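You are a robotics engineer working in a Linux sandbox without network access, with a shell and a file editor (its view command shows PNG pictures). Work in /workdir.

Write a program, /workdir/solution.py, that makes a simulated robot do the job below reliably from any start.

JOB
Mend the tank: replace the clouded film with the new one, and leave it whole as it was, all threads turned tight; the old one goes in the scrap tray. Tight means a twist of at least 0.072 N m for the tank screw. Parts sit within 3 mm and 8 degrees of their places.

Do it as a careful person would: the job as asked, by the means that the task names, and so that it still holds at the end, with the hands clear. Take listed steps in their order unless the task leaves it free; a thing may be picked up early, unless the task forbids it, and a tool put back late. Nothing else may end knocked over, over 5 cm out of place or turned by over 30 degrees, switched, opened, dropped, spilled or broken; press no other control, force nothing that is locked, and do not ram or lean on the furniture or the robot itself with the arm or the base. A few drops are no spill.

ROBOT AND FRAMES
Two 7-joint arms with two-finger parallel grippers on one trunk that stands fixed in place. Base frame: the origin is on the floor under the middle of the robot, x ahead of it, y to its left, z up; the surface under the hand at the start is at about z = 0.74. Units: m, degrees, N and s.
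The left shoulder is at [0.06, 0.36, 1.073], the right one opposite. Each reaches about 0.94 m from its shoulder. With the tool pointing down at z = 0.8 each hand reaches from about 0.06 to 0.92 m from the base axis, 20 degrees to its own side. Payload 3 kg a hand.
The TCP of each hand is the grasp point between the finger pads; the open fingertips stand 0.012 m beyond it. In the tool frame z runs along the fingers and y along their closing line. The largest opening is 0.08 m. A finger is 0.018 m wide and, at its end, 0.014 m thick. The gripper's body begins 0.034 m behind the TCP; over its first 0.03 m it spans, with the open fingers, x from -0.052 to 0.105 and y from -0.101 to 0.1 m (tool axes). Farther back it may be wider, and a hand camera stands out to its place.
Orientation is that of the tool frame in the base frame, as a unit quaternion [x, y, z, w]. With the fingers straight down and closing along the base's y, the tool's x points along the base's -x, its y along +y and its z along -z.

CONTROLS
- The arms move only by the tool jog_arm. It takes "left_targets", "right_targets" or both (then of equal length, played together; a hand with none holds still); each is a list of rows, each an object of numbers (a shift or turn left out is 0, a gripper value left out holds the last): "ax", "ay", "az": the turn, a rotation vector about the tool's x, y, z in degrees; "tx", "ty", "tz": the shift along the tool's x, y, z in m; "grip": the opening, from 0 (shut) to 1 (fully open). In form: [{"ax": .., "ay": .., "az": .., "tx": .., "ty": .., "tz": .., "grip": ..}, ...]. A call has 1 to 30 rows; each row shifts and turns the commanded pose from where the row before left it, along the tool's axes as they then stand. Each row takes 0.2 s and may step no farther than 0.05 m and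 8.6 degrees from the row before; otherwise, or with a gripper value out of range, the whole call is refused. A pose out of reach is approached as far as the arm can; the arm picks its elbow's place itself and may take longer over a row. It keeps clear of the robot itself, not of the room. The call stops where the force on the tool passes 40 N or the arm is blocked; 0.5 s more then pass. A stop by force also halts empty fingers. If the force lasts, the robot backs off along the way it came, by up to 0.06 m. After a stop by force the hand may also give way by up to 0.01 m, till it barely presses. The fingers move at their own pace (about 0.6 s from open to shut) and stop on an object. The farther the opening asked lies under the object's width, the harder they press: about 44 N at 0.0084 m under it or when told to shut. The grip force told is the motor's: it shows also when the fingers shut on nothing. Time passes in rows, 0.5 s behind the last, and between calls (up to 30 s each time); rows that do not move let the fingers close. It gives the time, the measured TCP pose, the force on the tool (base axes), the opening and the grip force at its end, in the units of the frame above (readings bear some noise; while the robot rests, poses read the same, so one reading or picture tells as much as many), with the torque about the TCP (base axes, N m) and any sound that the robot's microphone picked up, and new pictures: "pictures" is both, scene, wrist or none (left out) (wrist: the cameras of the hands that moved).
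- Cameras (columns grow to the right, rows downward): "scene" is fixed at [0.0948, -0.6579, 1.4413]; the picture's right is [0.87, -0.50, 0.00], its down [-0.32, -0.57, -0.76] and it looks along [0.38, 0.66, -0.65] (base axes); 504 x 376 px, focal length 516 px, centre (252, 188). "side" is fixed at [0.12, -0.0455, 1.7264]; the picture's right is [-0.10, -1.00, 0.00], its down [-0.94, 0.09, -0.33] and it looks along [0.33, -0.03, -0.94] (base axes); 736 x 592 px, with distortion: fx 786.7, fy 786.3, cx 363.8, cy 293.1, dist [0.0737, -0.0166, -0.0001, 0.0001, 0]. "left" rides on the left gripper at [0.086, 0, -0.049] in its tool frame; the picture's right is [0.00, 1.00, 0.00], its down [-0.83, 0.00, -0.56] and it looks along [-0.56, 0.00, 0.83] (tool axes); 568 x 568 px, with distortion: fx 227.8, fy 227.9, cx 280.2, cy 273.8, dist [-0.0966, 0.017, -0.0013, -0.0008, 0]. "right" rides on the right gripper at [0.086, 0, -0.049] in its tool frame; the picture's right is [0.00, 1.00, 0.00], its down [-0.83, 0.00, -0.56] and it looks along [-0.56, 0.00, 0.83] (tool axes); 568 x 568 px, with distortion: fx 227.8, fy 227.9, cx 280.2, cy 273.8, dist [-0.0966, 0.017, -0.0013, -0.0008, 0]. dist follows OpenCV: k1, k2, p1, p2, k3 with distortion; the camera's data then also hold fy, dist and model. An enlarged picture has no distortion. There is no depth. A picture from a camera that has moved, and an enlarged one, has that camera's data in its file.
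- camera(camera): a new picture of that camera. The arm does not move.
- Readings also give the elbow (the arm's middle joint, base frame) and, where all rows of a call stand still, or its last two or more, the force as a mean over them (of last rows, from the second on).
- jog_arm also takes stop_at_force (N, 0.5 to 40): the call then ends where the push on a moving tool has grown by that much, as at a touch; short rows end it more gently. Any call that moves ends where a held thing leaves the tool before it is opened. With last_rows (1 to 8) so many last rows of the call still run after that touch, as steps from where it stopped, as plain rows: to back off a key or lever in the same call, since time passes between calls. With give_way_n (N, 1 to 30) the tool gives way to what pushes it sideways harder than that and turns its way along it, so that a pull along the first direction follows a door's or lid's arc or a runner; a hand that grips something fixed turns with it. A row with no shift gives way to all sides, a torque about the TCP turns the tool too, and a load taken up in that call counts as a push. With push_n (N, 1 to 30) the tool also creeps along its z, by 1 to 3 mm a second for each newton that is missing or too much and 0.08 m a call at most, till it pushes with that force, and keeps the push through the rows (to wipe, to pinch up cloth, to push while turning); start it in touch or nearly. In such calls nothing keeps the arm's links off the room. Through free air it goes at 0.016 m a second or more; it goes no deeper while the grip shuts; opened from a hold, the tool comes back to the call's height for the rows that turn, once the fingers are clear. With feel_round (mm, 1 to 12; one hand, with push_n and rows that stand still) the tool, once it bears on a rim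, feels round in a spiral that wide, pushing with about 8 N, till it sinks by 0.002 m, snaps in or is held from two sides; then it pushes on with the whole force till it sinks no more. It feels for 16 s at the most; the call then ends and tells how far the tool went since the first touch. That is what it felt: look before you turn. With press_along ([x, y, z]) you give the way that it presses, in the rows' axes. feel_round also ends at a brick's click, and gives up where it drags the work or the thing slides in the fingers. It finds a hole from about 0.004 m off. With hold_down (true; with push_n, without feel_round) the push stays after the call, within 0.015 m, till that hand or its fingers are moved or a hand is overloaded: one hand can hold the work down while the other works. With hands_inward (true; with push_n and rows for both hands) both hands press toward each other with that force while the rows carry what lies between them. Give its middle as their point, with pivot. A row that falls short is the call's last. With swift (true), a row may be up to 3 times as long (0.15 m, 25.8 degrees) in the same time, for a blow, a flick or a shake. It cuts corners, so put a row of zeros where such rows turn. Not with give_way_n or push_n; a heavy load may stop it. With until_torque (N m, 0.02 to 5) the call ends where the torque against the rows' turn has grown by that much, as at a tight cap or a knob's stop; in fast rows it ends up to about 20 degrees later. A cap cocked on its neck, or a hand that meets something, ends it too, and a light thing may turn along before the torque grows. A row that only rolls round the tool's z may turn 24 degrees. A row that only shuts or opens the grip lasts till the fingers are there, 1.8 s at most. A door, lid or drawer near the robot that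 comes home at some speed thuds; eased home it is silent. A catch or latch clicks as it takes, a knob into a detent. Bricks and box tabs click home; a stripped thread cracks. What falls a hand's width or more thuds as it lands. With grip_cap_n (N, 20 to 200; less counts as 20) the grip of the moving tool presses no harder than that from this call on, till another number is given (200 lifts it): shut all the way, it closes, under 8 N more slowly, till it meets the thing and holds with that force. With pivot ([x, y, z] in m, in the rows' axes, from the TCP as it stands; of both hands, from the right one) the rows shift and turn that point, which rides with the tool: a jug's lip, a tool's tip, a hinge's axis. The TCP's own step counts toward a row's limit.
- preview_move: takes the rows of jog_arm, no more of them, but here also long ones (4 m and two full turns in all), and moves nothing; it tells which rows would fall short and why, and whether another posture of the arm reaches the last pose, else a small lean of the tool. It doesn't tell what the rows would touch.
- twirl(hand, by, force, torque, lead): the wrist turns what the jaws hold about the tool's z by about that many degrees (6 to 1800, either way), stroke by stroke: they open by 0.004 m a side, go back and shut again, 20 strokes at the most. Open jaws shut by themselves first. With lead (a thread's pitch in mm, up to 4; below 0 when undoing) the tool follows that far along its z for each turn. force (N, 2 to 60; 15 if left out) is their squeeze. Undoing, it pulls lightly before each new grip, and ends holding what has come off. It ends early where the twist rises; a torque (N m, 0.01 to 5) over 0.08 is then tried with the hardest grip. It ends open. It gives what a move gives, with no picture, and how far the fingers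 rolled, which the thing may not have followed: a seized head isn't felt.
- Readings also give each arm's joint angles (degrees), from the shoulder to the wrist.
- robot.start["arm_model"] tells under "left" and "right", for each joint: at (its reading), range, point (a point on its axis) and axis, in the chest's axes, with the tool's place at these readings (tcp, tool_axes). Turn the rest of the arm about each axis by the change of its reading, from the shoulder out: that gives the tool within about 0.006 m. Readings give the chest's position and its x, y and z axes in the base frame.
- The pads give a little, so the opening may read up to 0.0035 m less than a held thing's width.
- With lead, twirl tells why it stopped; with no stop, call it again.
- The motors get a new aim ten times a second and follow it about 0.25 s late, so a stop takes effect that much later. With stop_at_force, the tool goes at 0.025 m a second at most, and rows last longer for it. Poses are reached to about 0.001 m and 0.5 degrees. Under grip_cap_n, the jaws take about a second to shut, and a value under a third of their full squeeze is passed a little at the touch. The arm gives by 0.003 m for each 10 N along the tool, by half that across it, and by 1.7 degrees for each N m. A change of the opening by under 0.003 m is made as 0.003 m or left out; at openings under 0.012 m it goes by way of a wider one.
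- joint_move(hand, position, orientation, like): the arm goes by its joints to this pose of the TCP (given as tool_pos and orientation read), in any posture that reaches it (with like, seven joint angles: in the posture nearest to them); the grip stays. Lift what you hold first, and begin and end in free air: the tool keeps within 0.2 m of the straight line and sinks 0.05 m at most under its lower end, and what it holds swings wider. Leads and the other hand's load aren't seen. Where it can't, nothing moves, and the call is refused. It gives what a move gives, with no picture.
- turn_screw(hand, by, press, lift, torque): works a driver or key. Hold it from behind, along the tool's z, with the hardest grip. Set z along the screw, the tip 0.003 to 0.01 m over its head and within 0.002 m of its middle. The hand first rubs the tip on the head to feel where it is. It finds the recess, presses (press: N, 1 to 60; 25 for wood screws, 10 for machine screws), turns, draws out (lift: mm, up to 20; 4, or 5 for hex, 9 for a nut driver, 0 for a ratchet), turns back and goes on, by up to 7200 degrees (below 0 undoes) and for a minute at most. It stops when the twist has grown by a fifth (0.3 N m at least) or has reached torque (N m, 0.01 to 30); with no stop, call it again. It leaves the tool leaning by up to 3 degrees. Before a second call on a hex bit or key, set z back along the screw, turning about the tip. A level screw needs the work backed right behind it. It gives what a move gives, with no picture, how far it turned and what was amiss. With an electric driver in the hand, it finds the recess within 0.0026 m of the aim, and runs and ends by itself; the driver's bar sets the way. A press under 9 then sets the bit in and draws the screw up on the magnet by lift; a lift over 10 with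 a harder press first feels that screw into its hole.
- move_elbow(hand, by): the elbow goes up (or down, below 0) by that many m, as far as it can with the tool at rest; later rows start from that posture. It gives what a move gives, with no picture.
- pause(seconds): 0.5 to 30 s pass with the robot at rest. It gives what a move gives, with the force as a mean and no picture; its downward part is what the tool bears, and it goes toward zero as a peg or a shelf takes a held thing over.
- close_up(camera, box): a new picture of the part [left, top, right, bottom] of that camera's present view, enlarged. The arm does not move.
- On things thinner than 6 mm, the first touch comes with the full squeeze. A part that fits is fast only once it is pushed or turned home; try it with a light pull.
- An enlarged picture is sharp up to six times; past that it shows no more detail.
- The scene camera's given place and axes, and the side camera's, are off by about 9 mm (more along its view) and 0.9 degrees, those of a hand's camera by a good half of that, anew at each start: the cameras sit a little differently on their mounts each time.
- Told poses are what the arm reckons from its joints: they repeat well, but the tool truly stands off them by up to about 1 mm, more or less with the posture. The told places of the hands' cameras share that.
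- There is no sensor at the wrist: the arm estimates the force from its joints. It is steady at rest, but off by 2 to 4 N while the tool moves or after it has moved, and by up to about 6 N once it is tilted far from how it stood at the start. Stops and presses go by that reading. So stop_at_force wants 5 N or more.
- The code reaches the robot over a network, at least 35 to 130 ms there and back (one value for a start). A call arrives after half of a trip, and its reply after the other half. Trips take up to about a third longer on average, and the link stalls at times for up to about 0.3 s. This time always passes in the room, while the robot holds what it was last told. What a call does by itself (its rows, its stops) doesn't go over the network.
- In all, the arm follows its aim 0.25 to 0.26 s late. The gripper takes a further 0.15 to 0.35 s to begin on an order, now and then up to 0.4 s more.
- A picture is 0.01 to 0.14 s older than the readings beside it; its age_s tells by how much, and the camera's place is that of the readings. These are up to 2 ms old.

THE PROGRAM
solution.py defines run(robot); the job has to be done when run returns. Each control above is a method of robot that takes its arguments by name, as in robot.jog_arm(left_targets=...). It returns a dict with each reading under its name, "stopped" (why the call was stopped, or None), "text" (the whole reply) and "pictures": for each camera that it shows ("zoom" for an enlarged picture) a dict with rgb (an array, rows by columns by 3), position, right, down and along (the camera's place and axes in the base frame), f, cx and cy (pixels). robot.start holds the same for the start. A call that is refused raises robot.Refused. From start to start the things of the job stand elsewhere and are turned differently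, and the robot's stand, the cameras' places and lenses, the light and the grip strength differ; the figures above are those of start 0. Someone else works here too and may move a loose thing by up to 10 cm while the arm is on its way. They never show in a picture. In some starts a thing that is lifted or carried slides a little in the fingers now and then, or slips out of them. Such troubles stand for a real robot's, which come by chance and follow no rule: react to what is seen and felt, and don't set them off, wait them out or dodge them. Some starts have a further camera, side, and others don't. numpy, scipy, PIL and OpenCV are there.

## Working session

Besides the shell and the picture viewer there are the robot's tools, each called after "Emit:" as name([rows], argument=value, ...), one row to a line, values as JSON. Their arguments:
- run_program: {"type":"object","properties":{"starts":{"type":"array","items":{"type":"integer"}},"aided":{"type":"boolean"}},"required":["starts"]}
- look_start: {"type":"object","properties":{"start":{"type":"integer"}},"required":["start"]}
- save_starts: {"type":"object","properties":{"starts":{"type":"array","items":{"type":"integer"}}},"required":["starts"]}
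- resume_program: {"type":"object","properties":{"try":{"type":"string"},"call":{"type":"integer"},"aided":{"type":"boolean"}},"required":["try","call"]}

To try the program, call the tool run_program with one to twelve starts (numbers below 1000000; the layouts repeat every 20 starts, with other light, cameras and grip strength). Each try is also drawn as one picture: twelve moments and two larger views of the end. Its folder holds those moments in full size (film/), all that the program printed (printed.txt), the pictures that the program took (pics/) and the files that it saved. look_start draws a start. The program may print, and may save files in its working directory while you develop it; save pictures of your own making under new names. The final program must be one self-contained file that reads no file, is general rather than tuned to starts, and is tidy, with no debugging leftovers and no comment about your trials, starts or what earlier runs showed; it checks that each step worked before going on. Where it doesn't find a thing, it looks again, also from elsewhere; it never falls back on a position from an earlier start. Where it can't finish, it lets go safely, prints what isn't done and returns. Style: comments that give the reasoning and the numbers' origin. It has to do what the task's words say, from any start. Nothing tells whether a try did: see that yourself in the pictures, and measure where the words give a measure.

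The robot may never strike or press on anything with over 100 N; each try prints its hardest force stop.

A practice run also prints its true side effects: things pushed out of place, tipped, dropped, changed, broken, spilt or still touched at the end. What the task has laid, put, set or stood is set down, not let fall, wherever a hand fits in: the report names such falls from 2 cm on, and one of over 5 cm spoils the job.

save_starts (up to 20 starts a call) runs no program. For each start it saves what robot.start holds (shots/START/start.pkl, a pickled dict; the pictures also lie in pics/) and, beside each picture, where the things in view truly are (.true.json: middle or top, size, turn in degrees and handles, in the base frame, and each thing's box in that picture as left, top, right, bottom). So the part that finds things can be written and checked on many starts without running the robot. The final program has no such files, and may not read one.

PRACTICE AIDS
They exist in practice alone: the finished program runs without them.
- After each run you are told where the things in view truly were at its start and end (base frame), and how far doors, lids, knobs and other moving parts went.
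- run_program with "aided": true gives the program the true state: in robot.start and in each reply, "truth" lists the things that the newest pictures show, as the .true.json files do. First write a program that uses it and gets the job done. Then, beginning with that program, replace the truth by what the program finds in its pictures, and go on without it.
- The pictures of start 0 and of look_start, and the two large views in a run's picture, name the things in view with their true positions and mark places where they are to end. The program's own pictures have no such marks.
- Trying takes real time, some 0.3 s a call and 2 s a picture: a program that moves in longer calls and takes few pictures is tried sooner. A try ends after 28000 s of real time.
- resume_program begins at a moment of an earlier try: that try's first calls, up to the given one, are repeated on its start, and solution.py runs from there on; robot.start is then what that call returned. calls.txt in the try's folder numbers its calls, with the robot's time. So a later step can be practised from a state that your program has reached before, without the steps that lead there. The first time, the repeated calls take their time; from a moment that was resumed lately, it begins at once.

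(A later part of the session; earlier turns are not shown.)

```bash
cd /workdir && sed -n 1,380p dev/p5_job.py
```

```text
# ---------------------------------------------------------------------------
# The job
# ---------------------------------------------------------------------------
STROKE = (-180, 20)                      # the left hand's yaw at the two ends of a stroke on a screw
MID_STROKE = -80
SCREW_GAPE = 15 * MM                     # the fingers' opening between strokes
CLEAR_Z = BODY_TOP + PIN_H + 9 * MM      # a part's foot this high clears the pins even if it sags on the way
RING_UP = FILM_H + RING_H                # the ring's top face over the body's
FED = SCREW_TIP - HEAD_H / 2 - THREAD    # the tip's depth in the ring when it stands on its thread
TIGHT = 0.072                            # N m, as the job asks
# Where a screw's tip is tried, in steps along the tool's x and y.  The camera tells y better than x.
TAPS = sorted(((x, y, 0) for x in range(-2, 3) for y in (-1, 0, 1)), key=lambda t: np.hypot(0.7 * t[0], t[1]))
IN_HAND = pose((0, 0, HEAD_IN_HAND))
SCREW_CARRY_Z = BODY_TOP + RING_UP + 42 * MM       # the TCP this high keeps a held screw 9 mm over the others' heads
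SEARCH_Z = 0.87                          # the fingertips pass 12 mm over the screwdriver, the board's tallest thing
# Places on the board, in the tank's frame: x to the left, y toward the robot.
PARKING = (-0.02, 0.145, 0)              # the free field before the tank
SPARE = (0.015, 0.145, 0)                # room for a screw there, inside the parked ring's window
SCREWDRIVER = (-0.167, 0.195, 0)
ATTEMPTS = 6


class Job:
    def __init__(self, robot):
        self.left, self.right = Hand(robot, 'left'), Hand(robot, 'right')
        self.tank = None                 # the body's top face, as last seen
        self.ring = None                 # the ring's top face, on the tank or off it
        self.strip = None
        self.last_held = None            # where a screw was last known to be in the fingers
        self.head_z = {}                 # the TCP's height when it touches each screw's head, screwed home

    # -- finding -------------------------------------------------------------
    def find_tank(self):
        hand = self.left
        self.right.rest(0.0)
        for x, y in ((0.42, 0.3), (0.42, 0.12), (0.55, 0.3)):
            hand.travel(upright((x, y, 1.06)), 1.06)
            for M in RING.spot(hand.view()):
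                self.tank = facing(M, pose(R=rot('z', 90)))
                return
        raise Trouble('no tank is in sight')

    def calibrate(self, hand):
        """Find the camera's true mount by looking at the ring from six sides, 0.14 m off."""
        s = hand.inward
        for _ in range(3):
            ring = raised(self.tank, RING_UP)
            middle = ring[:3, 3]
            hand.mount, views, poses = np.eye(4), [], []
            for R in (rot('z', -20 * s), rot('z', 60 * s), rot('z', 130 * s), rot('z', 90 * s) @ rot('y', 18),
                      rot('x', 20 * s), rot('y', -15)):
                hand.fly(pose(middle - R @ DOWN @ (0, 0, 0.14), R @ DOWN))
                view = hand.view(carry(ring, corners(HALF_L + 0.015, HALF_W + 0.015)) if views else None)
                guesses = [ring] + [facing(M, ring) for M in RING.spot(view)]
                M, share = max((RING.fit(view, guess, 20 * MM) for guess in guesses), key=lambda fit: fit[1])
                dbg_fit(view, RING, ring, M, share)  #DBG
                if share > GOOD_FIT + 0.1:
                    views.append(view)
                    poses.append(M)
                    hand.mount, ring, spread = solve_mount(views, poses)
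                    middle = ring[:3, 3]
            if len(views) >= 4:
                dbg('CAL', hand.side, len(views), 'mount', vec(hand.mount), 'ring', vec(ring), 'spread %.2f' % (spread * 1000))  #DBG
                if spread < 0.6 * MM:                      # sound fits agree within 0.3 mm
                    self.ring, self.tank = ring, raised(level(ring), -RING_UP)
                    return
            hand.rest(self.tank[1, 3])
            self.find_tank()
        raise Trouble(f'the {hand.side} camera does not show the clamp ring clearly')

    def search(self, hand, part, near):
        """Look for a part from several places around the point `near`."""
        for shift in ((0, 0, 0), (-0.08, -0.08 * hand.inward, 0.06), (-0.08, 0.08 * hand.inward, 0.06)):
            hand.travel(upright(np.array([*near[:2], 0.97]) + shift), 0.95)
            for rough in part.spot(hand.view()):
                view = hand.view(carry(rough, corners(0.125, 0.085)))
                for lean in [(0, 0)] + [(12, 0), (-12, 0), (0, 8), (0, -8)] * bool(part.grips):
                    M, share = part.fit(view, rough @ pose(R=rot('xy', lean)), 14 * MM)
                    dbg_fit(view, part, rough, M, share)  #DBG
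                    if share > GOOD_FIT + 0.1:
                        return M
        raise Trouble(f'the {part.name} is nowhere in sight')

    def locate(self, hand, part, M):
        """The pose of a part that should be at M: as seen from here, or else after a search."""
        found = hand.see(part, M)
        return facing(self.search(hand, part, M[:3, 3]), M) if found is None else found

    # -- moving parts --------------------------------------------------------
    def awkwardness(self, hand, G):
        """How ill a hand pose suits the arm and the room; each term is 1 where it starts to matter."""
        roll = abs(hand.yaw(G) - 70 * hand.inward) / 160
        reach = (np.linalg.norm(G[:2, 3] - (0.06, -0.36 * hand.inward)) - 0.74) / 0.03
        gripper = carry(G, [(0.105, 0, -0.05), (0, 0.1, -0.05), (0, -0.1, -0.05)])
        leaflet = (gripper[:, 0].max() - self.tank[0, 3] - 0.11) / 0.02
        beside = (np.abs(carry(inv(self.tank), G[:3, 3])[:2]) - (HALF_L, HALF_W)).max()
        tank = (0.04 - beside) / 0.005 if G[2, 3] < self.tank[2, 3] + TIP else 0
        return roll ** 2 + max(reach, 0) + max(leaflet, 0) + max(tank, 0) + 5 * self.near_screwdriver(G)

    def near_screwdriver(self, G):
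        """Whether the screwdriver stands under the gripper's body or within 25 mm of it."""
        x, y, _ = carry(inv(G) @ self.tank, SCREWDRIVER)
        return -0.077 < x < 0.13 and abs(y) < 0.125

    def choose_grip(self, hand, part, M, rank):
        """The part's pose (of its two) and the grip: the easiest, or the next one after it."""
        choices = [(P, grip) for P in (M, M @ HALF_TURN) for grip in part.grips]
        if part is OLD_FILM:
            # The tab on the right, or in the tray the far one, away from the screwdriver.
            choices.sort(key=lambda c: (c[0] @ c[1])[:2, 3] @ (-3, 1))
        else:
            choices.sort(key=lambda c: self.awkwardness(hand, c[0] @ c[1]))
        dbg('GRIPS', [(round(hand.yaw(P @ g)), round(self.awkwardness(hand, P @ g), 2)) for P, g in choices])  #DBG
        return choices[rank % 2]

    def pick_up(self, hand, part, M, grip):
        """Take a part that lies at M, and lift it clear.  Returns its pose in the hand."""
        hand.grip(part.gape)
        hand.travel(raised(M @ grip, 25 * MM), CLEAR_Z + 50 * MM)
        M = hand.see(part, M)
        if M is None:
            raise Trouble(f'the {part.name} is no longer where it was')
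        G = (level(M) if tilt(M) < 1 else M) @ grip
        hand.fly(G @ pose((0, 0, -14 * MM)))
        if not hand.reach(G):
            raise Trouble(f'the fingers met something on their way to the {part.name}')
        if not hand.holds(part.width, hand.grip(0)):
            raise Trouble(f'the fingers missed the {part.name}')
        # The free end may sag, so the lift is checked by eye before the part goes sideways.
        held = inv(grip)
        for _ in range(3):
            foot = carry(hand.pose @ held, corners(z=-part.thickness))[:, 2].min()
            lifted = raised(hand.aim, max(CLEAR_Z - foot, 5 * MM))
            self.hold_on(hand, part, hand.go(lifted, step=4 * MM, stop_at_force=15))
            held = self.in_hand(hand, part, held)
            if carry(hand.pose @ held, corners(z=-part.thickness))[:, 2].min() > CLEAR_Z - 3 * MM:
                return held
            holes = [(*xy, 0) for xy in SCREW_XY]
            if part is RING and (carry(hand.pose @ held, holes) - carry(M, holes))[:, 2].min() < 2 * THREAD:
                break                                      # a screw still has its thread and holds that corner down
        raise Trouble(f'the {part.name} does not come up freely')

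    @staticmethod
    def hold_on(hand, part, moved):
        if not moved or hand.opening < part.width - 2.7 * MM:
            raise Trouble(f'the {part.name} slipped or was held back')

    @staticmethod
    def in_hand(hand, part, held):
        """The part's pose in the hand, which was `held` before it could slide."""
        for off in (5 * MM, 15 * MM):
            M = hand.see(part, hand.pose @ held, off)
            if M is not None:
                dbg('HELD', part.name, vec(inv(held) @ inv(hand.pose) @ M))  #DBG
                return inv(hand.pose) @ M
        raise Trouble(f'the {part.name} is not seen in the hand')

    def put_down(self, hand, part, held, goal):
        """Carry the part over the goal, see how it sits in the fingers now, and lower it.

        If it comes to rest too high, as on a pin, it is lifted and tried a little to the side.
        Returns None when it is down, or else its pose in the hand, which still holds it up."""
        height = CLEAR_Z + part.thickness - goal[2, 3]
        # The board slides under about 11 N, so a brush against the tank has to stop the hand before that.
        if not hand.fly(raised(goal, height) @ inv(held), step=0.025, pivot=held[:3, 3], stop_at_force=9):
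            self.hold_on(hand, part, hand.go(raised(hand.aim, 10 * MM), step=4 * MM, stop_at_force=15))
            return self.in_hand(hand, part, held)
        for aside in (0, 0, 0.8 * MM, -0.8 * MM):
            held = self.in_hand(hand, part, held)
            down = goal @ pose((0, aside, 0)) @ inv(held)
            self.hold_on(hand, part, hand.fly(raised(down, min(height, 20 * MM)), step=0.015))
            dbg('AIM', part.name, vec(inv(goal) @ hand.pose @ held))  #DBG
            landed = hand.go(raised(down, -0.5 * MM), step=2 * MM, stop_at_force=8)
            M = hand.see(part, hand.pose @ held)
            dbg('LANDED', part.name, landed, None if M is None else vec(inv(goal) @ M))  #DBG
            if M is not None and carry(M, corners())[:, 2].max() < goal[2, 3] + 4 * MM:
                hand.grip(part.gape)
                hand.fly(raised(hand.aim, 25 * MM))
                return None
            self.hold_on(hand, part, hand.go(raised(down, height), step=4 * MM))
        return self.in_hand(hand, part, held)

    def move(self, hand, part, M, find_goal, is_home, refuge=None):
        """Move a part that lies at M.  `find_goal` gives its goal for its pose and the chosen grip.

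        A part that won't go down at its goal waits at the `refuge` while the goal is measured anew."""
        for attempt in range(ATTEMPTS):
            try:
                M, grip = self.choose_grip(hand, part, M, attempt // 3)
                goal = find_goal(M, grip, attempt)
                held = self.put_down(hand, part, self.pick_up(hand, part, M, grip), goal)
                if held is not None and refuge is not None:
                    print(f'the {part.name} does not go down; putting it back')
                    goal = min(refuge, refuge @ HALF_TURN, key=lambda P: self.awkwardness(hand, P @ grip))
                    held = self.put_down(hand, part, held, goal)
                if held is not None:
                    raise Trouble(f'the {part.name} does not go down')
                M = goal
            except Trouble as trouble:
                print(f'{trouble}; looking again')
                hand.let_go(part.gape)
            M = self.locate(hand, part, M)
            if is_home(M):
                return M
        raise Trouble(f'the {part.name} did not get to its place')

    def over_tank(self, M):
        return np.linalg.norm(M[:2, 3] - self.tank[:2, 3]) < 0.09

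    def measure_tank(self, part, height, hand_pose):
        """See the tank from where the hand will hold the next part, so that the arm's errors cancel."""
        hand = self.left
        M = raised(self.tank, height)
        for _ in range(3):
            hand.travel(raised(M @ hand_pose, 25 * MM), CLEAR_Z + 50 * MM)
            found = hand.see(part, M)
            if found is not None:
                self.tank = raised(level(found), -height)
                return
            M = level(facing(self.search(hand, part, M[:3, 3]), M))
        raise Trouble(f'the {part.name} is not seen from close by')

    def sits(self, M, height):
        seat = raised(self.tank, height)
        dbg('SITS', vec(inv(seat) @ facing(M, seat)))  #DBG
        return gap(facing(M, seat), seat) < 3 * MM

    # -- screws --------------------------------------------------------------
    def over_hole(self, part, M, xy):
        """Bring the left hand over a hole of a part that lies at about M.  Returns its pose as seen from there."""
        hand = self.left
        for _ in range(3):
            above = upright(carry(M, (*xy, TIP + 30 * MM)), MID_STROKE)
            hand.travel(above, above[2, 3])
            found = hand.see(part, M, resting=True)
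            if found is not None:
                return found
            M = facing(self.search(hand, part, M[:3, 3]), M)
        raise Trouble(f'the {part.name} is not seen from close by')

    def over_screw(self, i):
        """Bring the left hand over a screw hole of the ring.  Returns the middle of its mouth."""
        self.ring = self.over_hole(RING, self.ring, SCREW_XY[i])
        return carry(self.ring, (*SCREW_XY[i], 0))

    def touch_head(self, spot, rise):
        """The TCP's height with the shut fingers on a screw's head, which stands about `rise` proud."""
        hand = self.left
        top = upright(spot + (0, 0, TIP + HEAD_H + rise), MID_STROKE)
        above = raised(top, 6 * MM)
        # Aiming 2.5 mm too low makes the arm give way with about 8 N.
        hand.run(hand.line(hand.aim, above) + [0.0] + hand.line(above, raised(top, -2.5 * MM), step=2 * MM))
        while hand.pose[2, 3] < hand.aim[2, 3] + 1.2 * MM and hand.aim[2, 3] > spot[2] + TIP - 2 * MM:
            hand.go(raised(hand.aim, -2 * MM), step=2 * MM)
        z = hand.pose[2, 3]
        hand.run(hand.line(hand.aim, above) + [SCREW_GAPE])
        return z

    def rise(self, i, spot, expected):
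        """How far a screw stands above where it was when home, to about 0.3 mm."""
        return self.touch_head(spot, expected) - self.head_z[i]

    def at_head(self, i, spot, yaw):
        """The hand's pose around a screw's head, the fingertips 1.2 mm over the ring."""
        return upright((*spot[:2], self.head_z[i] - HEAD_H + 1.2 * MM), yaw)

    def regrip(self, low):
        """Steps that let go of a head, roll back clear of the ring, and take the head again at `low`."""
        hand = self.left
        high = raised(low, 6 * MM)
        here = upright(high[:3, 3], hand.yaw(hand.aim))
        return ([SCREW_GAPE] + hand.line(hand.aim, here) + hand.line(here, high, turn=24)
                + hand.line(high, low, step=3 * MM) + [0.0])

    def leave_screw(self):
        hand = self.left
        here = upright(hand.aim[:3, 3] + (0, 0, 14 * MM), hand.yaw(hand.aim))
        hand.run([SCREW_GAPE] + hand.line(hand.aim, here) + hand.line(here, upright(here[:3, 3], MID_STROKE), turn=24))

    def turn_screw(self, i, spot, turns):
        """Turn a screw by its head, stroke by stroke; above 0 drives it in."""
        hand = self.left
        start, end = STROKE if turns < 0 else STROKE[::-1]
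        count = int(360 * abs(turns) / abs(end - start) + 0.99)
        low, turned = (self.at_head(i, spot, yaw) for yaw in (start, start - 360 * turns / count))
        for _ in range(count):
            if not hand.run(self.regrip(low) + hand.line(low, turned, turn=20)) or not hand.holds(HEAD_D, hand.opening):
                raise Trouble('the fingers lost the screw')
        self.leave_screw()

    def twist_head(self, i, spot, degrees):
        """Twist the shut fingertips on a head under 30 N, which gives more torque than a weak grip does."""
        hand = self.left
        top = upright((*spot[:2], self.head_z[i] - 1 * MM), MID_STROKE + degrees / 2)
        above = raised(top, 8 * MM)
        hand.run(hand.line(hand.aim, above) + [0.0] + hand.line(above, top, step=2 * MM))
        hand.run([top] * 8 + hand.line(top, upright(top[:3, 3], MID_STROKE - degrees / 2), turn=6), push_n=30)
        hand.aim = hand.pose
        hand.fly(raised(hand.aim, 15 * MM))
        self.leave_screw()

    def undo_screw(self, i):
        spot = self.over_screw(i)
        if i not in self.head_z:
            self.head_z[i] = self.touch_head(spot, 0)
            dbg('HEAD', i, 'z', self.head_z[i], 'vs vision %.2f' % ((self.head_z[i] - spot[2] - TIP - HEAD_H) * 1000))  #DBG
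            rise = 0
        else:
            rise = self.rise(i, spot, THREAD / 2)
            if rise < PITCH:
                self.twist_head(i, spot, -60)
        # A free screw rises no more, so the turning is proved by touch just short of that.
        if rise < 2.5 * MM:
            self.turn_screw(i, spot, -(3.1 * MM - rise) / PITCH)
            rise = self.rise(i, spot, 3.1 * MM)
        if rise < 2.5 * MM:
            raise Trouble('a screw does not come loose')
        self.turn_screw(i, spot, -max(THREAD - rise, 0) / PITCH - 0.7)

    def loosen_screw(self, i):
        self.turn_screw(i, self.over_screw(i), -1)

    def ring_depth(self):
        """How deep a loose screw stands in the ring: on its thread, or on the board."""
        return FED if self.over_tank(self.ring) else RING_H

    def ring_hole(self, i):
        """Bring the left hand over a hole.  Returns its mouth, and how deep a loose screw stands in it."""
        return self.over_screw(i), self.ring_depth()

    def socket(self, i):
        """The same for a socket of the strip."""
        self.strip = self.over_hole(STRIP, self.strip, SOCKET_XY[i])
        return carry(self.strip, (*SOCKET_XY[i], 0)), STRIP_H

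    def head_in(self, mouth, depth):
        """The head of the screw in the hole under the hand, or None if it is empty."""
        return standing_screw(self.left.view([mouth, mouth + (0, 0, 12 * MM)]), mouth, depth)

    def take_screw(self, head):
        """Lift a screw out of its hole."""
        hand = self.left
        G = upright(head, MID_STROKE) @ inv(IN_HAND)
        hand.grip(SCREW_GAPE)
        hand.fly(raised(G, 12 * MM))
        if not hand.reach(G) or not hand.holds(HEAD_D, hand.grip(0)):
            raise Trouble('the fingers missed a screw')
        self.carry_screw(raised(G, STRIP_H + 5 * MM), step=4 * MM)

    def keep_screw(self):
        self.last_held = self.left.pose[:3, 3]
        if not self.left.holds(HEAD_D, self.left.opening):
            raise Trouble('a screw is no longer held by its head')

    def carry_screw(self, *poses, **options):
        arrived = self.left.go(*poses, **options)
        self.keep_screw()
        if not arrived:
            raise Trouble('a screw was held back')

    def carry_across(self, end, height):
        """Take the held screw up to `height` at least, across, and down to the end pose."""
        height = max(height, self.left.aim[2, 3])
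        self.carry_screw(*(raised(M, height - M[2, 3]) for M in (self.left.aim, end)), end, step=0.025)

    def see_screw(self):
        hand = self.left
        held = held_screw(hand.view(carry(hand.pose, [(0, 0, HEAD_IN_HAND), (0, 0, 20 * MM)])))
        if held is None:
            raise Trouble('a screw is not seen in the fingers')
        return held

    def straighten_screw(self, held):
        """Swing a screw that points away from the camera into line with the fingers, against the tank's side.

        The hand leans so that the tip meets the wall at 40 degrees or more, and then comes upright
        over the wall's edge.  The head rises meanwhile, so that the tip needn't slide far."""
        if held[0, 2] > 0 or held[0, 3] > 3 * MM:
            raise Trouble('a screw lies badly in the fingers')
        edge = self.tank @ pose((0, HALF_W, RING_UP if self.over_tank(self.ring) else FILM_H))
```

```bash
cd /workdir && sed -n 380,750p dev/p5_job.py
```

```text
        edge = self.tank @ pose((0, HALF_W, RING_UP if self.over_tank(self.ring) else FILM_H))
        start, *way = (upright(carry(edge, (0, out * MM, up * MM)), heading(edge) - 90) @ pose(R=rot('y', pitch))
                       @ pose(-held[:3, 3]) for out, up, pitch in ((20, 8, 33), (9, 10.5, 33), (2, 11, 0), (12, 11, 0)))
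        self.carry_across(start, SCREW_CARRY_Z)
        self.carry_screw(*way, step=1.5 * MM, pivot=held[:3, 3], stop_at_force=12)

    def feed_screw(self, mouth, depth):
        """Carry the held screw to a hole, and feed it in until it stands on the bottom, `depth` down."""
        hand = self.left
        hole = upright(mouth + (0, 0, SCREW_TIP), MID_STROKE)          # a screw with its tip in the mouth
        over = raised(hole, 5 * MM) @ inv(IN_HAND)
        height = over[2, 3] + 12 * MM                                  # over the other screws' heads
        self.carry_across(over, height)

        def press(place, start, end):
            """How deep the tip gets, to about 1.4 mm; arm and pads give way with 2 N a millimetre."""
            hand.go(*(raised(place, -z) @ inv(held) for z in (start, end)), step=2 * MM, stop_at_force=20)
            self.keep_screw()
            dbg('TAP', tap, 'aim %.1f' % (end * 1000), 'got %.2f' % ((hole[2, 3] - (hand.pose @ held)[2, 3]) * 1000))  #DBG
            return hole[2, 3] - (hand.pose @ held)[2, 3]
        for tap in TAPS:
            held = self.see_screw()
            if tilt(held) > 15:
                self.straighten_screw(held)
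                self.carry_across(over, SCREW_CARRY_Z)
                held = self.see_screw()
            if tilt(held) > 15:
                raise Trouble('a screw does not swing into line')
            place = hole @ pose(np.multiply(tap, 1.1 * MM))
            hand.reckon(0.8)
            # A tip that meets the rim either stops the hand or swings aside.  The stub at the tip is
            # thinner than the thread, so it takes a second light push to show that both are in.
            if (press(place, -3 * MM, 3 * MM) > 1.4 * MM and angle_between(self.see_screw(), held) < 7
                    and press(place, 3 * MM, 6 * MM) > 4 * MM):
                break
            self.carry_screw(raised(place, 5 * MM) @ inv(held), step=4 * MM)
        else:
            raise Trouble('a screw does not go into its hole')
        # On through the film, whose hole may lie a little aside.  A screw that is let fall the last
        # bit can bounce out again, so it is held until it stands on the bottom.
        for tap in TAPS:
            down = press(place @ pose(np.multiply(tap, 0.7 * MM)), 5.5 * MM, depth + 1.5 * MM) > depth - 1.8 * MM
            if down:
                break
        hand.grip(SCREW_GAPE)
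        hand.fly(upright(mouth + (0, 0, TIP + 30 * MM), MID_STROKE))
        if not down:
            # The camera may have misjudged the screw's reach, or a leaning finger met the ring first.
            # A touch tells whether the screw really stands on the film, 3.9 mm too high.
            proud = SCREW_TIP - depth
            excess = self.touch_head(mouth, proud - HEAD_H / 2) - (mouth[2] + proud + HEAD_H / 2 + TIP)
            dbg('EXCESS %.2f' % (excess * 1000))  #DBG
            hand.fly(upright(mouth + (0, 0, TIP + 30 * MM), MID_STROKE))
            if excess > 2.5 * MM:
                self.take_screw(mouth + (0, 0, proud + excess))
                raise Trouble('a screw does not go down')
        if self.head_in(mouth, depth) is None:
            raise Trouble('a screw did not stay in its hole')

    def bring_screw(self, i, target, source=None):
        """See to it that a screw stands in the target hole: from the source, or from where it fell."""
        mouth, depth = target(i)
        if self.head_in(mouth, depth) is None:
            head = None if source is None else self.head_in(*source(i))
            try:
                if head is None:
                    self.take_fallen_screw()
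                else:
                    self.take_screw(head)
                self.feed_screw(mouth, depth)
            except Trouble:
                self.set_aside()
                raise
        return mouth

    # -- fallen screws -------------------------------------------------------
    def set_aside(self):
        """Lay a screw that is still in the fingers where there is room to take it anew.

        The hand turns so that one that pointed toward the camera can next be taken from its other end."""
        hand = self.left
        if hand.loaded:
            spot = upright((*carry(self.tank, SPARE)[:2], SCREW_CARRY_Z), 30)
            if hand.go(raised(hand.aim, SCREW_CARRY_Z - hand.aim[2, 3]), step=4 * MM, stop_at_force=15):
                hand.go(spot, step=0.025)
            self.last_held = hand.pose[:3, 3]
            hand.let_go(hand.opening + 8 * MM)

    def look_down(self, points, side):
        """A close-up of points on the board, from where the camera would be with the hand over them at yaw `side`.

        The hand itself keeps to what the wrist can turn, and away from the leaflet, the trunk and the other arm."""
        yaw = np.clip(self.left.yaw(upright((0, 0, 0), side)), -170, 30)
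        place = np.mean(points, 0) + (upright((0, 0, 0), side) - upright((0, 0, 0), yaw))[:3, :3] @ CAMERA[:3, 3]
        x, y = np.clip(place[:2] - self.tank[:2, 3], (-0.2, -0.12), (0.02, 0.35)) + self.tank[:2, 3]
        self.left.travel(upright((x, y, SEARCH_Z), yaw), SEARCH_Z)
        return self.left.view(points)

    def measure_screw(self, view, head, axis):
        """The head and axis of a screw seen in one picture, from two more; None if they show no screw.

        They are taken from the head's side if possible: its recess is crisp, while from the tip's
        side the screw is easily mistaken for its shadow."""
        ray = at_height(view, head, np.arange(TABLE_Z, BODY_TOP + RING_UP + 20 * MM, 0.7 * MM))
        across = unit(np.cross(axis, ray[-1] - ray[0]))
        ways = Rotation.from_rotvec(np.radians(np.arange(-45, 46, 9))[:, None] * across).apply(axis)    # all look alike
        way = np.degrees(np.arctan2(axis[1], axis[0])) if abs(axis[2]) < 0.8 else -50
        eyes, heads, tips = [], [], []
        for turn in (50, -50, 130, -130):
            view = self.look_down(ray, way + turn)
            keep(view, 'side', ray=ray, ways=ways)  #DBG
            fit = free_screw(view, glitter_map(view, head), np.repeat(ray, len(ways), 0), np.tile(ways, (len(ray), 1)))
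            if fit:
                eyes.append(view.eye[:3, 3])
                heads.append(fit[1])
                tips.append(fit[1] + SCREW_TIP * fit[2])
            if len(eyes) == 2:
                (head, miss), (tip, _) = meeting_point(eyes, heads), meeting_point(eyes, tips)
                dbg('MEASURED', len(eyes), head * 1000, unit(tip - head), 'miss %.2f length %.1f' % (miss * 1000, np.linalg.norm(tip - head) * 1000))  #DBG
                floor = BOARD_Z if self.over_board(head) else TABLE_Z
                # Lettering lies flat on the board, and a pin or a corner is too short.
                if (miss > 2 * MM or abs(np.linalg.norm(tip - head) - SCREW_TIP) > 5 * MM
                        or max(head[2], tip[2]) < floor + 2 * MM):
                    return None
                return np.array([*head[:2], max(head[2], floor + HEAD_D / 2)]), unit(tip - head)
        return None

    def over_board(self, point, verge=0.0):
        x, y, _ = carry(inv(self.tank), point)
        return abs(x) < 0.33 + verge and -0.095 - verge < y < 0.235 + verge

    def find_fallen_screw(self):
        """Search the board patch by patch, outward from where a screw was last held.

        Every belt of 0.1 m is seen from two sides, since a screw that points along the view is hard to tell."""
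        self.left.grip(0.08)
        placed = [carry(self.ring, (*xy, SCREW_TIP - self.ring_depth())) for xy in SCREW_XY]
        placed += [carry(self.tank, (*xy, PIN_H - 8 * MM)) for xy in PIN_XY]
        if self.strip is not None:
            placed += [carry(self.strip, (*xy, SCREW_TIP - STRIP_H)) for xy in SOCKET_XY]
        placed = np.array(placed)

        def is_placed(view, head, axis):
            apart = np.linalg.norm(at_height(view, head, placed[:, 2]) - placed, axis=1)
            return abs(axis[2]) > 0.8 and apart.min() < 5 * MM
        patches = [(offset + (shift, shift, 0), yaw)
                   for yaw, shift in ((0, 0), (-90, 35 * MM)) for offset in square(0.63, 0.07)]
        patches.sort(key=lambda patch: (np.linalg.norm(patch[0]) // 0.1, -patch[1], np.linalg.norm(patch[0])))
        for offset, yaw in patches:
            centre = offset + (*self.last_held[:2], BOARD_Z + 4 * MM)
            if not self.over_board(centre, 0.04) or centre[1] < self.tank[1, 3] - 0.22:
                continue
            view = self.look_down(centre + corners(35 * MM, 35 * MM), yaw)
            keep(view, 'tile', centre=centre)  #DBG
            for head, axis in fallen_screws(view, centre):
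                screw = None if is_placed(view, head, axis) else self.measure_screw(view, head, axis)
                if screw and not is_placed(view, *screw):
                    return screw
        raise Lost('a screw is nowhere in sight')

    def highest(self, points):
        """The height of the tallest known thing at these points."""
        def within(M, half):
            return (np.abs(carry(inv(M), points)[:, :2]) < half).all(1)
        outline = within(self.tank, (HALF_L, HALF_W))
        tops = [(BODY_TOP + FILM_H, outline),
                (BODY_TOP + FILM_H + TAB_TOP, within(self.tank, (TAB_X + TAB_T, TAB_HALF_W)) & ~outline),
                (self.ring[2, 3], within(self.ring, (HALF_L, HALF_W)) & ~within(self.ring, WINDOW))]
        if self.strip is not None:
            tops.append((BOARD_Z + STRIP_H, within(self.strip, STRIP_HALF)))
        return max([TABLE_Z] + [z for z, there in tops if there.any()])

    def screw_grips(self, head, axis):
        """Ways to grip a fallen screw with the fingers down, best first: the hand's poses and the gapes.

        A lying screw can be fed only if it is held by the head and points away from the camera.  The other
        grips serve to move it; those square to the board fit along any wall, whichever way the screw lies."""
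        way = np.degrees(np.arctan2(axis[1], axis[0]))
        middle = np.array([*(head + 7.6 * MM * axis)[:2], head[2]])
        if axis[2] < -0.9:
            choices, point, gape = [], head, 18 * MM
        else:
            choices, point, gape = [(head, way, 0, 18 * MM), (head, way + 180, 0, 18 * MM)], middle, 28 * MM
        choices += [(point, heading(self.tank) - turn, shift * MM, gape) for shift in (0, 6, -6) for turn in (180, 90)]
        for point, yaw, shift, gape in choices:
            G = upright(point, yaw) @ pose((shift, 0, -HEAD_IN_HAND - 0.5 * MM))
            fingertips = carry(G, square(1, 0.25) * (9.5 * MM, gape / 2 + 14.5 * MM, 0) + (0, 0, TIP))
            has_room = self.highest(fingertips) < head[2] - MM and not self.near_screwdriver(G)
            if has_room and -190 < self.left.yaw(G) < 45:
                yield G, gape

    def take_fallen_screw(self):
        hand = self.left
        head, axis = self.find_fallen_screw()
        self.last_held = head
        if axis[2] > 0.8:
            # One that stands on its head is pushed over, toward the free field.
            push = 20 * MM * unit((carry(self.tank, SPARE) - head) * (1, 1, 0) + (MM, 0, 0))
            start, end = (upright(head + (0, 0, TIP + 12 * MM) + k * push, MID_STROKE) for k in (-1.2, -0.1))
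            hand.grip(0)
            hand.travel(raised(start, 25 * MM), SEARCH_Z)
            if hand.reach(start):
                hand.go(end, step=3 * MM, stop_at_force=7)
            raise Trouble('a screw stood on its head')
        for G, gape in self.screw_grips(head, axis):
            hand.grip(gape)
            hand.travel(raised(G, 15 * MM if head[2] > BODY_TOP else 30 * MM), SCREW_CARRY_Z + 30 * MM)
            if hand.reach(G) and hand.pose[2, 3] < G[2, 3] + 1.5 * MM:
                hand.grip(0)
                self.carry_screw(raised(G, SCREW_CARRY_Z - G[2, 3]), step=6 * MM, stop_at_force=15)
                return
            hand.fly(raised(hand.aim, 20 * MM))
        raise Trouble('the fingers find no room around a screw')

    # -- driving screws in ---------------------------------------------------
    def start_screw(self, i):
        """Drive a screw in to about 0.6 mm short of home, so that the ring can still settle."""
        spot = self.bring_screw(i, self.ring_hole, self.socket)
        rise = self.rise(i, spot, THREAD)
        if rise < -1.5 * MM:
            raise Trouble('a screw is missing')
        if rise > 1.5 * MM:
            self.turn_screw(i, spot, min(rise - 0.5 * MM, 2.65 * MM) / PITCH)
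            if self.rise(i, spot, 1 * MM) > 1.5 * MM:
                raise Trouble('a screw does not take its thread')

    def tighten_screw(self, i):
        """Turn a screw home, prove the twist at the wrist, and go on until the pads slip."""
        hand = self.left
        spot = self.over_screw(i)
        self.turn_screw(i, spot, max(self.rise(i, spot, 0.5 * MM), 0) / PITCH + 0.4)
        if abs(self.rise(i, spot, 0)) > PITCH:
            raise Trouble('a screw is not home')
        hand.run(self.regrip(self.at_head(i, spot, MID_STROKE)))
        squeeze = hand.reading('grasp_force')
        hand.reply = hand.robot.twirl(hand=hand.side, by=360, force=60, torque=TIGHT, lead=PITCH / MM)
        hand.aim = hand.pose
        reason = hand.reply['stopped']
        dbg('TORQUE', i, reason, hand.reply['fingers rolled'], 'squeeze', squeeze)  #DBG
        self.leave_screw()
        # The pads slip at 0.1 to 0.2 N m, by the grip's strength; that adds a safe margin.
        self.turn_screw(i, spot, 0.6)
        if squeeze < 28:
            self.twist_head(i, spot, 60)
        if 'torque' not in (reason or ''):
            raise Trouble('a screw is not tight yet')

    def each_screw(self, step):
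        """Do a step for every screw, crosswise; one that fails doesn't keep the others from it."""
        failed = None
        for i in range(len(SCREW_XY)):
            for attempt in range(ATTEMPTS):
                try:
                    step(i)
                    break
                except Trouble as trouble:
                    print(f'{trouble}; trying again')
                    self.left.let_go(SCREW_GAPE)
                    if attempt == ATTEMPTS - 1 or isinstance(trouble, Lost):
                        failed = trouble
                        break
        if failed:
            raise failed

    # -- the steps -----------------------------------------------------------
    def get_ready(self):
        self.find_tank()
        self.left.rest(self.tank[1, 3])
        self.calibrate(self.right)
        self.right.rest(self.tank[1, 3])
        self.calibrate(self.left)

    def undo_screws(self):
        self.each_screw(self.undo_screw)

    def park_ring(self):
        """The loose screws hang in the ring and come along; on the board they stand up in it."""
        self.tank = raised(level(self.ring), -RING_UP)
        spot = self.tank @ pose(PARKING)
        spot[2, 3] = BOARD_Z + RING_H

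        def find_goal(M, grip, attempt):
            if attempt and self.sits(M, RING_UP):
                self.each_screw(self.loosen_screw)
            return spot
        self.ring = facing(self.move(self.left, RING, self.ring, find_goal,
                                     lambda M: gap(facing(M, spot), spot) < 15 * MM), spot)
        # A screw that had jumped out could lie on the film, so they are counted before that is moved.
        self.last_held = spot[:3, 3]
        self.each_screw(lambda i: self.bring_screw(i, self.ring_hole))

    def scrap_old_film(self):
        hand = self.right
        self.left.rest(self.tank[1, 3])
        tray = self.tank @ pose((-0.2, 0.03, 0))

        def find_goal(*_):
            nonlocal tray
            tray = level(facing(self.search(hand, TRAY, tray[:3, 3]), HALF_TURN))
            return tray @ pose((3 * MM, 0, TRAY_FLOOR + FILM_H - TRAY_H))

        def is_home(M):
            find_goal()
            inside = carry(inv(tray) @ M, corners(TAB_X, HALF_W))
            return (np.abs(inside[:, :2]) < TRAY_HALF).all() and inside[:, 2].max() < -8 * MM
        self.move(hand, OLD_FILM, raised(self.tank, FILM_H), find_goal, is_home)
        hand.rest(self.tank[1, 3])

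    def fit_new_film(self):
        hand = self.left

        def find_goal(M, grip, attempt):
            if not self.over_tank(M):
                hand.grip(NEW_FILM.gape)
                self.measure_tank(BODY, 0, raised(grip, FILM_H))
            return raised(self.tank, FILM_H)
        film = self.search(hand, NEW_FILM, self.tank[:3, 3] + (-0.05, 0.22, 0))
        self.move(hand, NEW_FILM, film, find_goal, lambda M: self.sits(M, FILM_H), level(film))

    def stow_screws(self):
        """Screws that hang in the ring would land on the film and be pushed out, so they wait in the strip."""
        self.left.grip(0.08)
        self.strip = facing(self.search(self.left, STRIP, self.tank[:3, 3] + (-0.15, 0.2, 0)), self.tank)
        self.each_screw(lambda i: self.bring_screw(i, self.socket, self.ring_hole))

    def refit_ring(self):
        def find_goal(M, grip, attempt):
            if not self.over_tank(M):
                self.measure_tank(NEW_FILM, FILM_H, raised(grip, RING_H))
            return raised(self.tank, RING_UP)
        ring = self.move(self.left, RING, self.ring, find_goal, lambda M: self.sits(M, RING_UP), level(self.ring))
        self.ring = facing(ring, self.tank)

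    def return_screws(self):
        self.each_screw(lambda i: self.bring_screw(i, self.ring_hole, self.socket))

    def start_screws(self):
        self.each_screw(self.start_screw)

    def tighten_screws(self):
        self.each_screw(self.tighten_screw)

    def clear_hands(self):
        for hand in (self.left, self.right):
            if hand.reading('grasp_force') > 10:
                hand.let_go(hand.opening + 8 * MM)
            hand.rest(0.0 if self.tank is None else self.tank[1, 3])


def run(robot):
    robot = Counted(robot)  #DBG
    job = Job(robot)
    steps = [(job.get_ready, 'find the tank'), (job.undo_screws, 'undo the screws'),
             (job.park_ring, 'take the clamp ring off'), (job.scrap_old_film, 'put the clouded film in the tray'),
             (job.fit_new_film, 'fit the new film'), (job.stow_screws, 'take the screws out of the ring'),
             (job.refit_ring, 'put the clamp ring back'), (job.return_screws, 'put the screws back'),
             (job.start_screws, 'drive the screws in'), (job.tighten_screws, 'tighten the screws')]
    for i, (step, _) in enumerate(steps):
        dbg('STEP', _); save(job, step.__name__)  #DBG
        try:
            step()
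        except (Trouble, robot.Refused) as trouble:
            print(f'Stopped: {trouble}. Not done: {", ".join(name for _, name in steps[i:])}.')
            break
    else:
        print('The tank is mended.')
    try:
        job.clear_hands()
    except (Trouble, robot.Refused) as trouble:
        print(f'The hands may not be clear: {trouble}.')
```

```bash
cd /workdir && cat dev/x20.py dev/kin.py dev/p1_geom.py dev/dbg.py; cat dev/xlib.py
```

```text
def run(robot):
    robot = Counted(robot); job = Job(robot); L = job.left
    def show(tag):
        t = [l for l in L.reply['text'].splitlines() if 'reach' in l or 'elbow ' in l or 'short' in l]
        print(tag, np.round(L.pose[:3, 3], 3), round(L.yaw(L.pose)), 'J', L.reading('joint angles'), 'E', L.reading('elbow'), L.reply.get('stopped'), t, [k for k in L.reply if not k.startswith(('left_', 'right_', 'chest'))] if t else '')
    def preview(end):
        rows, _ = L.rows(L.line(L.aim, end))
        print('PREVIEW', robot.preview_move(left_targets=rows[:30])['text'][:300])
    show('start')
    end = upright((0.346, 0.388, 0.801), -80)
    L.go(raised(end, 0.169), end); show('over'); L.aim = L.pose
    preview(end); preview(upright((0.34, 0.15, 0.8), -80)); preview(raised(end, -0.027))
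    for by in (-0.04, -0.04):
        L.reply = robot.move_elbow(hand='left', by=by); L.aim = L.pose; show('elbow %s' % by)
        preview(end); preview(raised(end, -0.027))
    for p in ((0.346, 0.388, 0.801), (0.346, 0.388, 0.774), (0.346, 0.388, 0.801), (0.34, 0.15, 0.8), (0.346, 0.388, 0.79), (0.43, 0.05, 0.8), (0.346, 0.354, 0.79), (0.58, 0.07, 0.83), (0.346, 0.388, 0.801), (0.346, 0.388, 0.774)):
        L.go(upright(p, -80)); show('at')
    L.go(raised(L.aim, 0.1))
import pickle, numpy as np, glob, json
from scipy.spatial.transform import Rotation as Ro
from scipy.optimize import least_squares
np.set_printoptions(precision=2, suppress=True, linewidth=200)
m=pickle.load(open('/workdir/shots/2/start.pkl','rb'))['arm_model']['left']
def fk(q):
    P=np.array(m['point']+[m['tcp']],float); A=np.array(m['axis'],float); T=np.array(m['tool_axes'],float).T
    for i in range(7):
        R=Ro.from_rotvec(A[i]/np.linalg.norm(A[i])*np.radians(q[i]-m['at'][i])).as_matrix()
        P[i+1:]=(P[i+1:]-P[i])@R.T+P[i]; A[i+1:]=A[i+1:]@R.T; T=R@T
    return P+(0,0,1.073),T
def ik(p,yaw,ez,q0):
    W=Ro.from_euler('z',yaw,degrees=True).as_matrix()@np.diag([-1,1,-1.])
    def f(q):
        P,T=fk(q); return np.r_[P[-1]-p,0.2*Ro.from_matrix(T@W.T).as_rotvec(),P[3,2]-ez]
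    r=least_squares(f,q0); return r.x,fk(r.x)[0][3],r.cost<1e-9
if __name__=='__main__':
    for p,yaw in (((0.42,0.36,1.1),0),((0.5,0.36,1.05),0),((0.346,0.388,0.801),-80),((0.346,0.388,0.774),-80),((0.29,0.36,0.775),-90),((0.34,0.15,0.8),-80),((0.58,-0.12,0.8),-80),((0.48,0.175,0.8),-180)):
        print(p,yaw); q=np.array([-70,40,80,150,-60,60,-40+yaw])
        for ez in (1.2,1.25,1.3,1.34):
            q,E,ok=ik(p,yaw,ez,q); print('   ',q.round(),E,ok)
    T=set()
    for s in range(20):
        for f in glob.glob(f'/workdir/shots/{s}/pics/*.true.json'):
            for t in json.load(open(f))['things']:
                if t['name']=='blue clamp ring': T.add((s,*t['centre'][:2]))
    print(sorted(T,key=lambda t:(t[1],-t[2])))
from itertools import combinations

import cv2
import numpy as np
from scipy.ndimage import gaussian_filter1d
from scipy.optimize import least_squares
from scipy.spatial.transform import Rotation

MM = 0.001

# ---------------------------------------------------------------------------
# Sizes.  Parts were measured in close-ups; the hand's come from its data sheet.
# A part's frame has its origin in the middle of its top face, x along its long
# side and z up.  Poses are 4 x 4 matrices in the base frame.
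# ---------------------------------------------------------------------------
TABLE_Z = 0.74
BOARD_Z = TABLE_Z + 9 * MM
HALF_L, HALF_W = 88 * MM, 56 * MM        # body, film frame and ring share this outline
BODY_H, FILM_H, RING_H = 26 * MM, 3 * MM, 8 * MM
BODY_TOP = BOARD_Z + BODY_H
WINDOW = (70 * MM, 38 * MM)
SCREW_XY = [(50 * MM, 47 * MM), (-50 * MM, -47 * MM), (50 * MM, -47 * MM), (-50 * MM, 47 * MM)]  # crosswise
PIN_XY = [(79 * MM, 0.0), (-79 * MM, 0.0)]
HOLE_R, PIN_H = 3.1 * MM, 14 * MM     # pins and screws are 5 mm thick, which leaves 0.6 mm of play
HEAD_D, HEAD_H, PITCH = 8.5 * MM, 4 * MM, 0.8 * MM
SCREW_TIP = 17.3 * MM                    # from the middle of a screw's head to its tip
THREAD = 3.4 * MM                        # a screw rises this far before it comes free
TAB_X, TAB_HALF_W, TAB_T, TAB_TOP = 104 * MM, 13 * MM, 4 * MM, 12.7 * MM
TRAY_HALF, TRAY_H, TRAY_FLOOR = (117.5 * MM, 75 * MM), 22 * MM, 4 * MM
STRIP_HALF, STRIP_H, SOCKET_R = (63 * MM, 12 * MM), 10 * MM, 2.85 * MM     # the strip that holds loose screws
SOCKET_XY = [(x * MM, 0.0) for x in (51, 17, -17, -51)]
TIP = 12 * MM                            # the fingertips stand this far beyond the TCP
HEAD_IN_HAND = TIP - 4 * MM              # a carried screw's head lies wholly on the pads
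DOWN = np.diag([-1.0, 1.0, -1.0])        # fingers down, closing along the base's y


def pose(p=(0, 0, 0), R=None):
    M = np.eye(4)
    M[:3, 3] = p
    if R is not None:
        M[:3, :3] = R
    return M


def rot(axis, degrees):
    return Rotation.from_euler(axis, degrees, degrees=True).as_matrix()


def nudge(v):
    """The pose of a shift v[:3] (m) and a rotation vector v[3:] (rad)."""
    return pose(v[:3], Rotation.from_rotvec(v[3:]).as_matrix())


def raised(M, dz):
    return pose((0, 0, dz)) @ M


def upright(p, yaw=0.0):
    """The hand's pose with the fingers straight down, turned by `yaw` about the vertical."""
    return pose(p, rot('z', yaw) @ DOWN)


def carry(M, points):
    return np.asarray(points, float) @ M[:3, :3].T + M[:3, 3]


def inv(M):
    return np.linalg.inv(M)


def heading(M):
    """Where the x axis points, in degrees about the vertical."""
    return np.degrees(np.arctan2(M[1, 0], M[0, 0]))


def tilt(M):
    return np.degrees(np.arccos(np.clip(abs(M[2, 2]), 0, 1)))


def level(M):
    return pose(M[:3, 3], rot('z', heading(M)))


def wrap(degrees, period=360):
    return (degrees + period / 2) % period - period / 2


def angle_between(A, B):
    return np.degrees(Rotation.from_matrix(A[:3, :3].T @ B[:3, :3]).magnitude())


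def corners(half_x=HALF_L, half_y=HALF_W, z=0.0):
    return np.array([[half_x, half_y, z], [-half_x, half_y, z], [-half_x, -half_y, z], [half_x, -half_y, z]])


def gap(A, B):
    """How far the corners of a frame-shaped part move between two poses."""
    return np.linalg.norm(carry(A, corners()) - carry(B, corners()), axis=1).max()


HALF_TURN = pose(R=rot('z', 180))        # every part looks and fits the same after it


def facing(M, like):
    """M or M after half a turn, whichever is nearer to `like`."""
    return M if M[:3, 0] @ like[:3, 0] >= 0 else M @ HALF_TURN


# The hand camera in the tool frame, as the data sheet gives it (columns: right, down, along).
CAMERA = pose((0.086, 0, -0.049), np.array([[0, -0.828, -0.5607], [1, 0, 0], [0, -0.5607, 0.828]]))
CAMERA[:3, :3] = Rotation.from_matrix(CAMERA[:3, :3]).as_matrix()


import pickle, builtins
np.set_printoptions(precision=2, suppress=True, linewidth=250)
_LOG = open('log.txt', 'w'); _N = {'pic': 0, 'call': 0, 't': 0.0, 'truth': None}
def dbg(*a):
    _LOG.write('[%d %.0f] ' % (_N['call'], _N['t']) + ' '.join(str(x) for x in a) + '\n'); _LOG.flush()
def vec(M): return np.r_[M[:3, 3] * 1000, Rotation.from_matrix(M[:3, :3]).as_rotvec(degrees=True)]
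def dbg_move(h, rows, options):
    r = h.reply; P = h.pose
    err = np.r_[(P[:3, 3] - h.aim[:3, 3]) * 1000, Rotation.from_matrix(P[:3, :3] @ h.aim[:3, :3].T).as_rotvec(degrees=True)]
    ex = {k: v for k, v in r.items() if not k.startswith(('left', 'right', 'chest')) and k not in ('text', 'pictures', 'truth', 'time_s') and v is not None}
    dbg('  ', h.side[0], len(rows), options or '', 'at', P[:3, 3] * 1000, 'yaw %.0f' % h.yaw(P), 'err', err, 'F', h.reading('wrist_force'), 'M', h.reading('moment'), 'open %.1f/%.0f' % (h.opening * 1000, h.reading('grasp_force')), 'J7', h.reading('joint angles')[6], 'J1 %.0f elbow %.2f' % (h.reading('joint angles')[0], h.reading('elbow')[2]), str(ex)[:200] if ex else '')
def dbg_pic(h, reply):
    _N['pic'] += 1
    tr = reply.get('truth')
    if tr is not None:
        tr = tr['things'] if isinstance(tr, dict) else tr
        L = [(t['name'][:7], t['centre'], t['yaw'], t['tilt']) for t in tr if 'centre' in t and t['name'] in ('film', 'clouded film', 'blue clamp ring', 'tank screw', 'resin tank body', 'stubby screwdriver')]
        _N['raw'] = tr
        for x in L:
            if x[0] == 'stubby ':
                if x[2] != _N.get('driver'): dbg('DRIVER', x[1:])
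                _N['driver'] = x[2]
        L = [x for x in L if x not in (_N['truth'] or []) and x[0] != 'stubby ']; _N['truth'] = [(t['name'][:7], t['centre'], t['yaw'], t['tilt']) for t in tr if 'tilt' in t and 'centre' in t]
        if L: dbg('      truth', str(L).replace(' ', '').replace("'", ''))
def dbg_fit(view, part, M, found, share):
    model = part.edges; model.name = part.name.replace(' ', '_')
    dbg('    fit', model.name, 'share %.2f' % share, 'pose', found[:3, 3] * 1000, 'head %.2f tilt %.2f' % (heading(found), tilt(found)), 'moved', vec(inv(M) @ found), dbg_paint(view, found))
    im = np.ascontiguousarray(view.rgb[:, :, ::-1].astype(np.uint8))
    rows = np.array(model.rows); P = carry(found, rows[:, :3])
    sight = carry(inv(found), view.eye[:3, 3]) - rows[:, :3]
    f1, f2 = (sight * rows[:, 6:9]).sum(1) > 0, (sight * rows[:, 9:12]).sum(1) > 0
    use = ((f1 != f2) if model.hue else (f1 | f2)) & view.shows(P)
    for u in view.project(P[use]): cv2.circle(im, tuple(int(n) for n in np.round(u * 16)), 12, (0, 255, 255), -1, cv2.LINE_AA, 4)
    cv2.imwrite('fit_%03d_%s.jpg' % (_N['call'], model.name), im)
    _FITS.append(dict(index=_N['pic'] - 1, call=_N['call'], model=model.name, M=M, found=found, share=share, mount=view.mount, opening=view.opening)); pickle.dump(_FITS, open('fits.pkl', 'wb'))
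_FITS = []
class Counted:
    def __init__(s, robot): s._r = robot
    def __getattr__(s, k):
        f = getattr(s._r, k)
        if k in ('start', 'Refused'): return f
        def g(**kw):
            out = f(**kw); _N['call'] += 1; _N['t'] = out.get('time_s', _N['t']); return out
        return g
def print(*a):
    dbg('PRINT', *a); builtins.print(*a)


def save(job, tag='state'):
    d = {k: v for k, v in vars(job).items() if k not in ('left', 'right', 'robot')}
    pickle.dump(dict(d, mounts=(job.left.mount, job.right.mount), aims=(job.left.aim, job.right.aim), call=_N['call']), open(tag + '.pkl', 'wb'))



def dbg_paint(view, M):
    P = carry(M, [(x * MM, y * MM, 0) for x in range(-70, 71, 10) for y in (-47, 47) if abs(x) != 50] + [(x * MM, y * MM, 0) for x in (-79, 79) for y in range(-45, 46, 10) if abs(y) > 10])
    P = P[view.shows(P)]
    if not len(P): return ''
    c = view.colours(view.project(P)[None])[0]
    return 'paint v %.0f pic %.0f blue %.2f' % (np.median(c.max(-1)), np.median(view.rgb.max(-1)), np.median(blueness(c)))


def screw_overlay(v, head, axis):
    im = np.ascontiguousarray(v.rgb[:, :, ::-1].astype(np.uint8))
    depth, radius, angle, rim, end, weight = SCREW_OUTLINE.T
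    sight = unit(v.eye[:3, 3] - head); side = unit(np.cross(axis, sight)); front = np.cross(side, axis)
    pts = head + np.column_stack([depth, radius * np.cos(angle), radius * np.sin(angle)]) @ np.stack([axis, front, side])
    shown = ((end == 0) | (end * (axis @ sight) < -0.1)) & (weight > 0)
    for u in v.project(pts[shown]): cv2.circle(im, tuple(int(n) for n in np.round(u * 16)), 14, (0, 255, 255), -1, cv2.LINE_AA, 4)
    return im
def dbg_screw(view, head, axis, score, held=None, mouth=None):
    if mouth is not None: dbg('    HOLE score %.2f' % score, 'off', (head - mouth) * 1000, 'axis', axis)
    else: dbg('    SCREW score %.2f' % score, 'head', head * 1000, 'axis', axis, '' if held is None else 'held %s' % vec(held))
    cv2.imwrite('fit_%03d_screw.jpg' % _N['call'], screw_overlay(view, head, axis))
_SHOTS = []
def keep(v, tag, **kw):
    tr = [t for t in _N.get('raw', []) if t['name'] == 'tank screw']
    _SHOTS.append(dict(index=_N['pic'] - 1, call=_N['call'], tag=tag, mount=v.mount, opening=v.opening, truth=tr, **kw)); pickle.dump(_SHOTS, open('shots.pkl', 'wb'))
def dbg_free(view, head, axis, score, shine):
    dbg('    FREE score %.2f shine %.2f' % (score, shine), 'head', head * 1000, 'axis', axis)
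    if shine > 0.5: cv2.imwrite('fit_%03d_free.jpg' % _N['call'], screw_overlay(view, head, axis))

def peek(job, spot, tag):
    """picture of a screw standing in a hole; logs truth"""
    hand = job.left
    v = hand.view([spot + (0, 0, 0.0), spot + (0, 0, 0.014)])
    dbg('PEEK', tag)
    cv2.imwrite('peek_%03d.jpg' % _N['call'], v.rgb[:, :, ::-1].astype(np.uint8))
    return v
_SHOTS = []
def keep(v, tag, **kw):
    tr = [t for t in _N.get('raw', []) if t['name'] == 'tank screw']
    _SHOTS.append(dict(index=_N['pic'] - 1, call=_N['call'], tag=tag, mount=v.mount, opening=v.opening, truth=tr, **kw)); pickle.dump(_SHOTS, open('shots.pkl', 'wb'))
```

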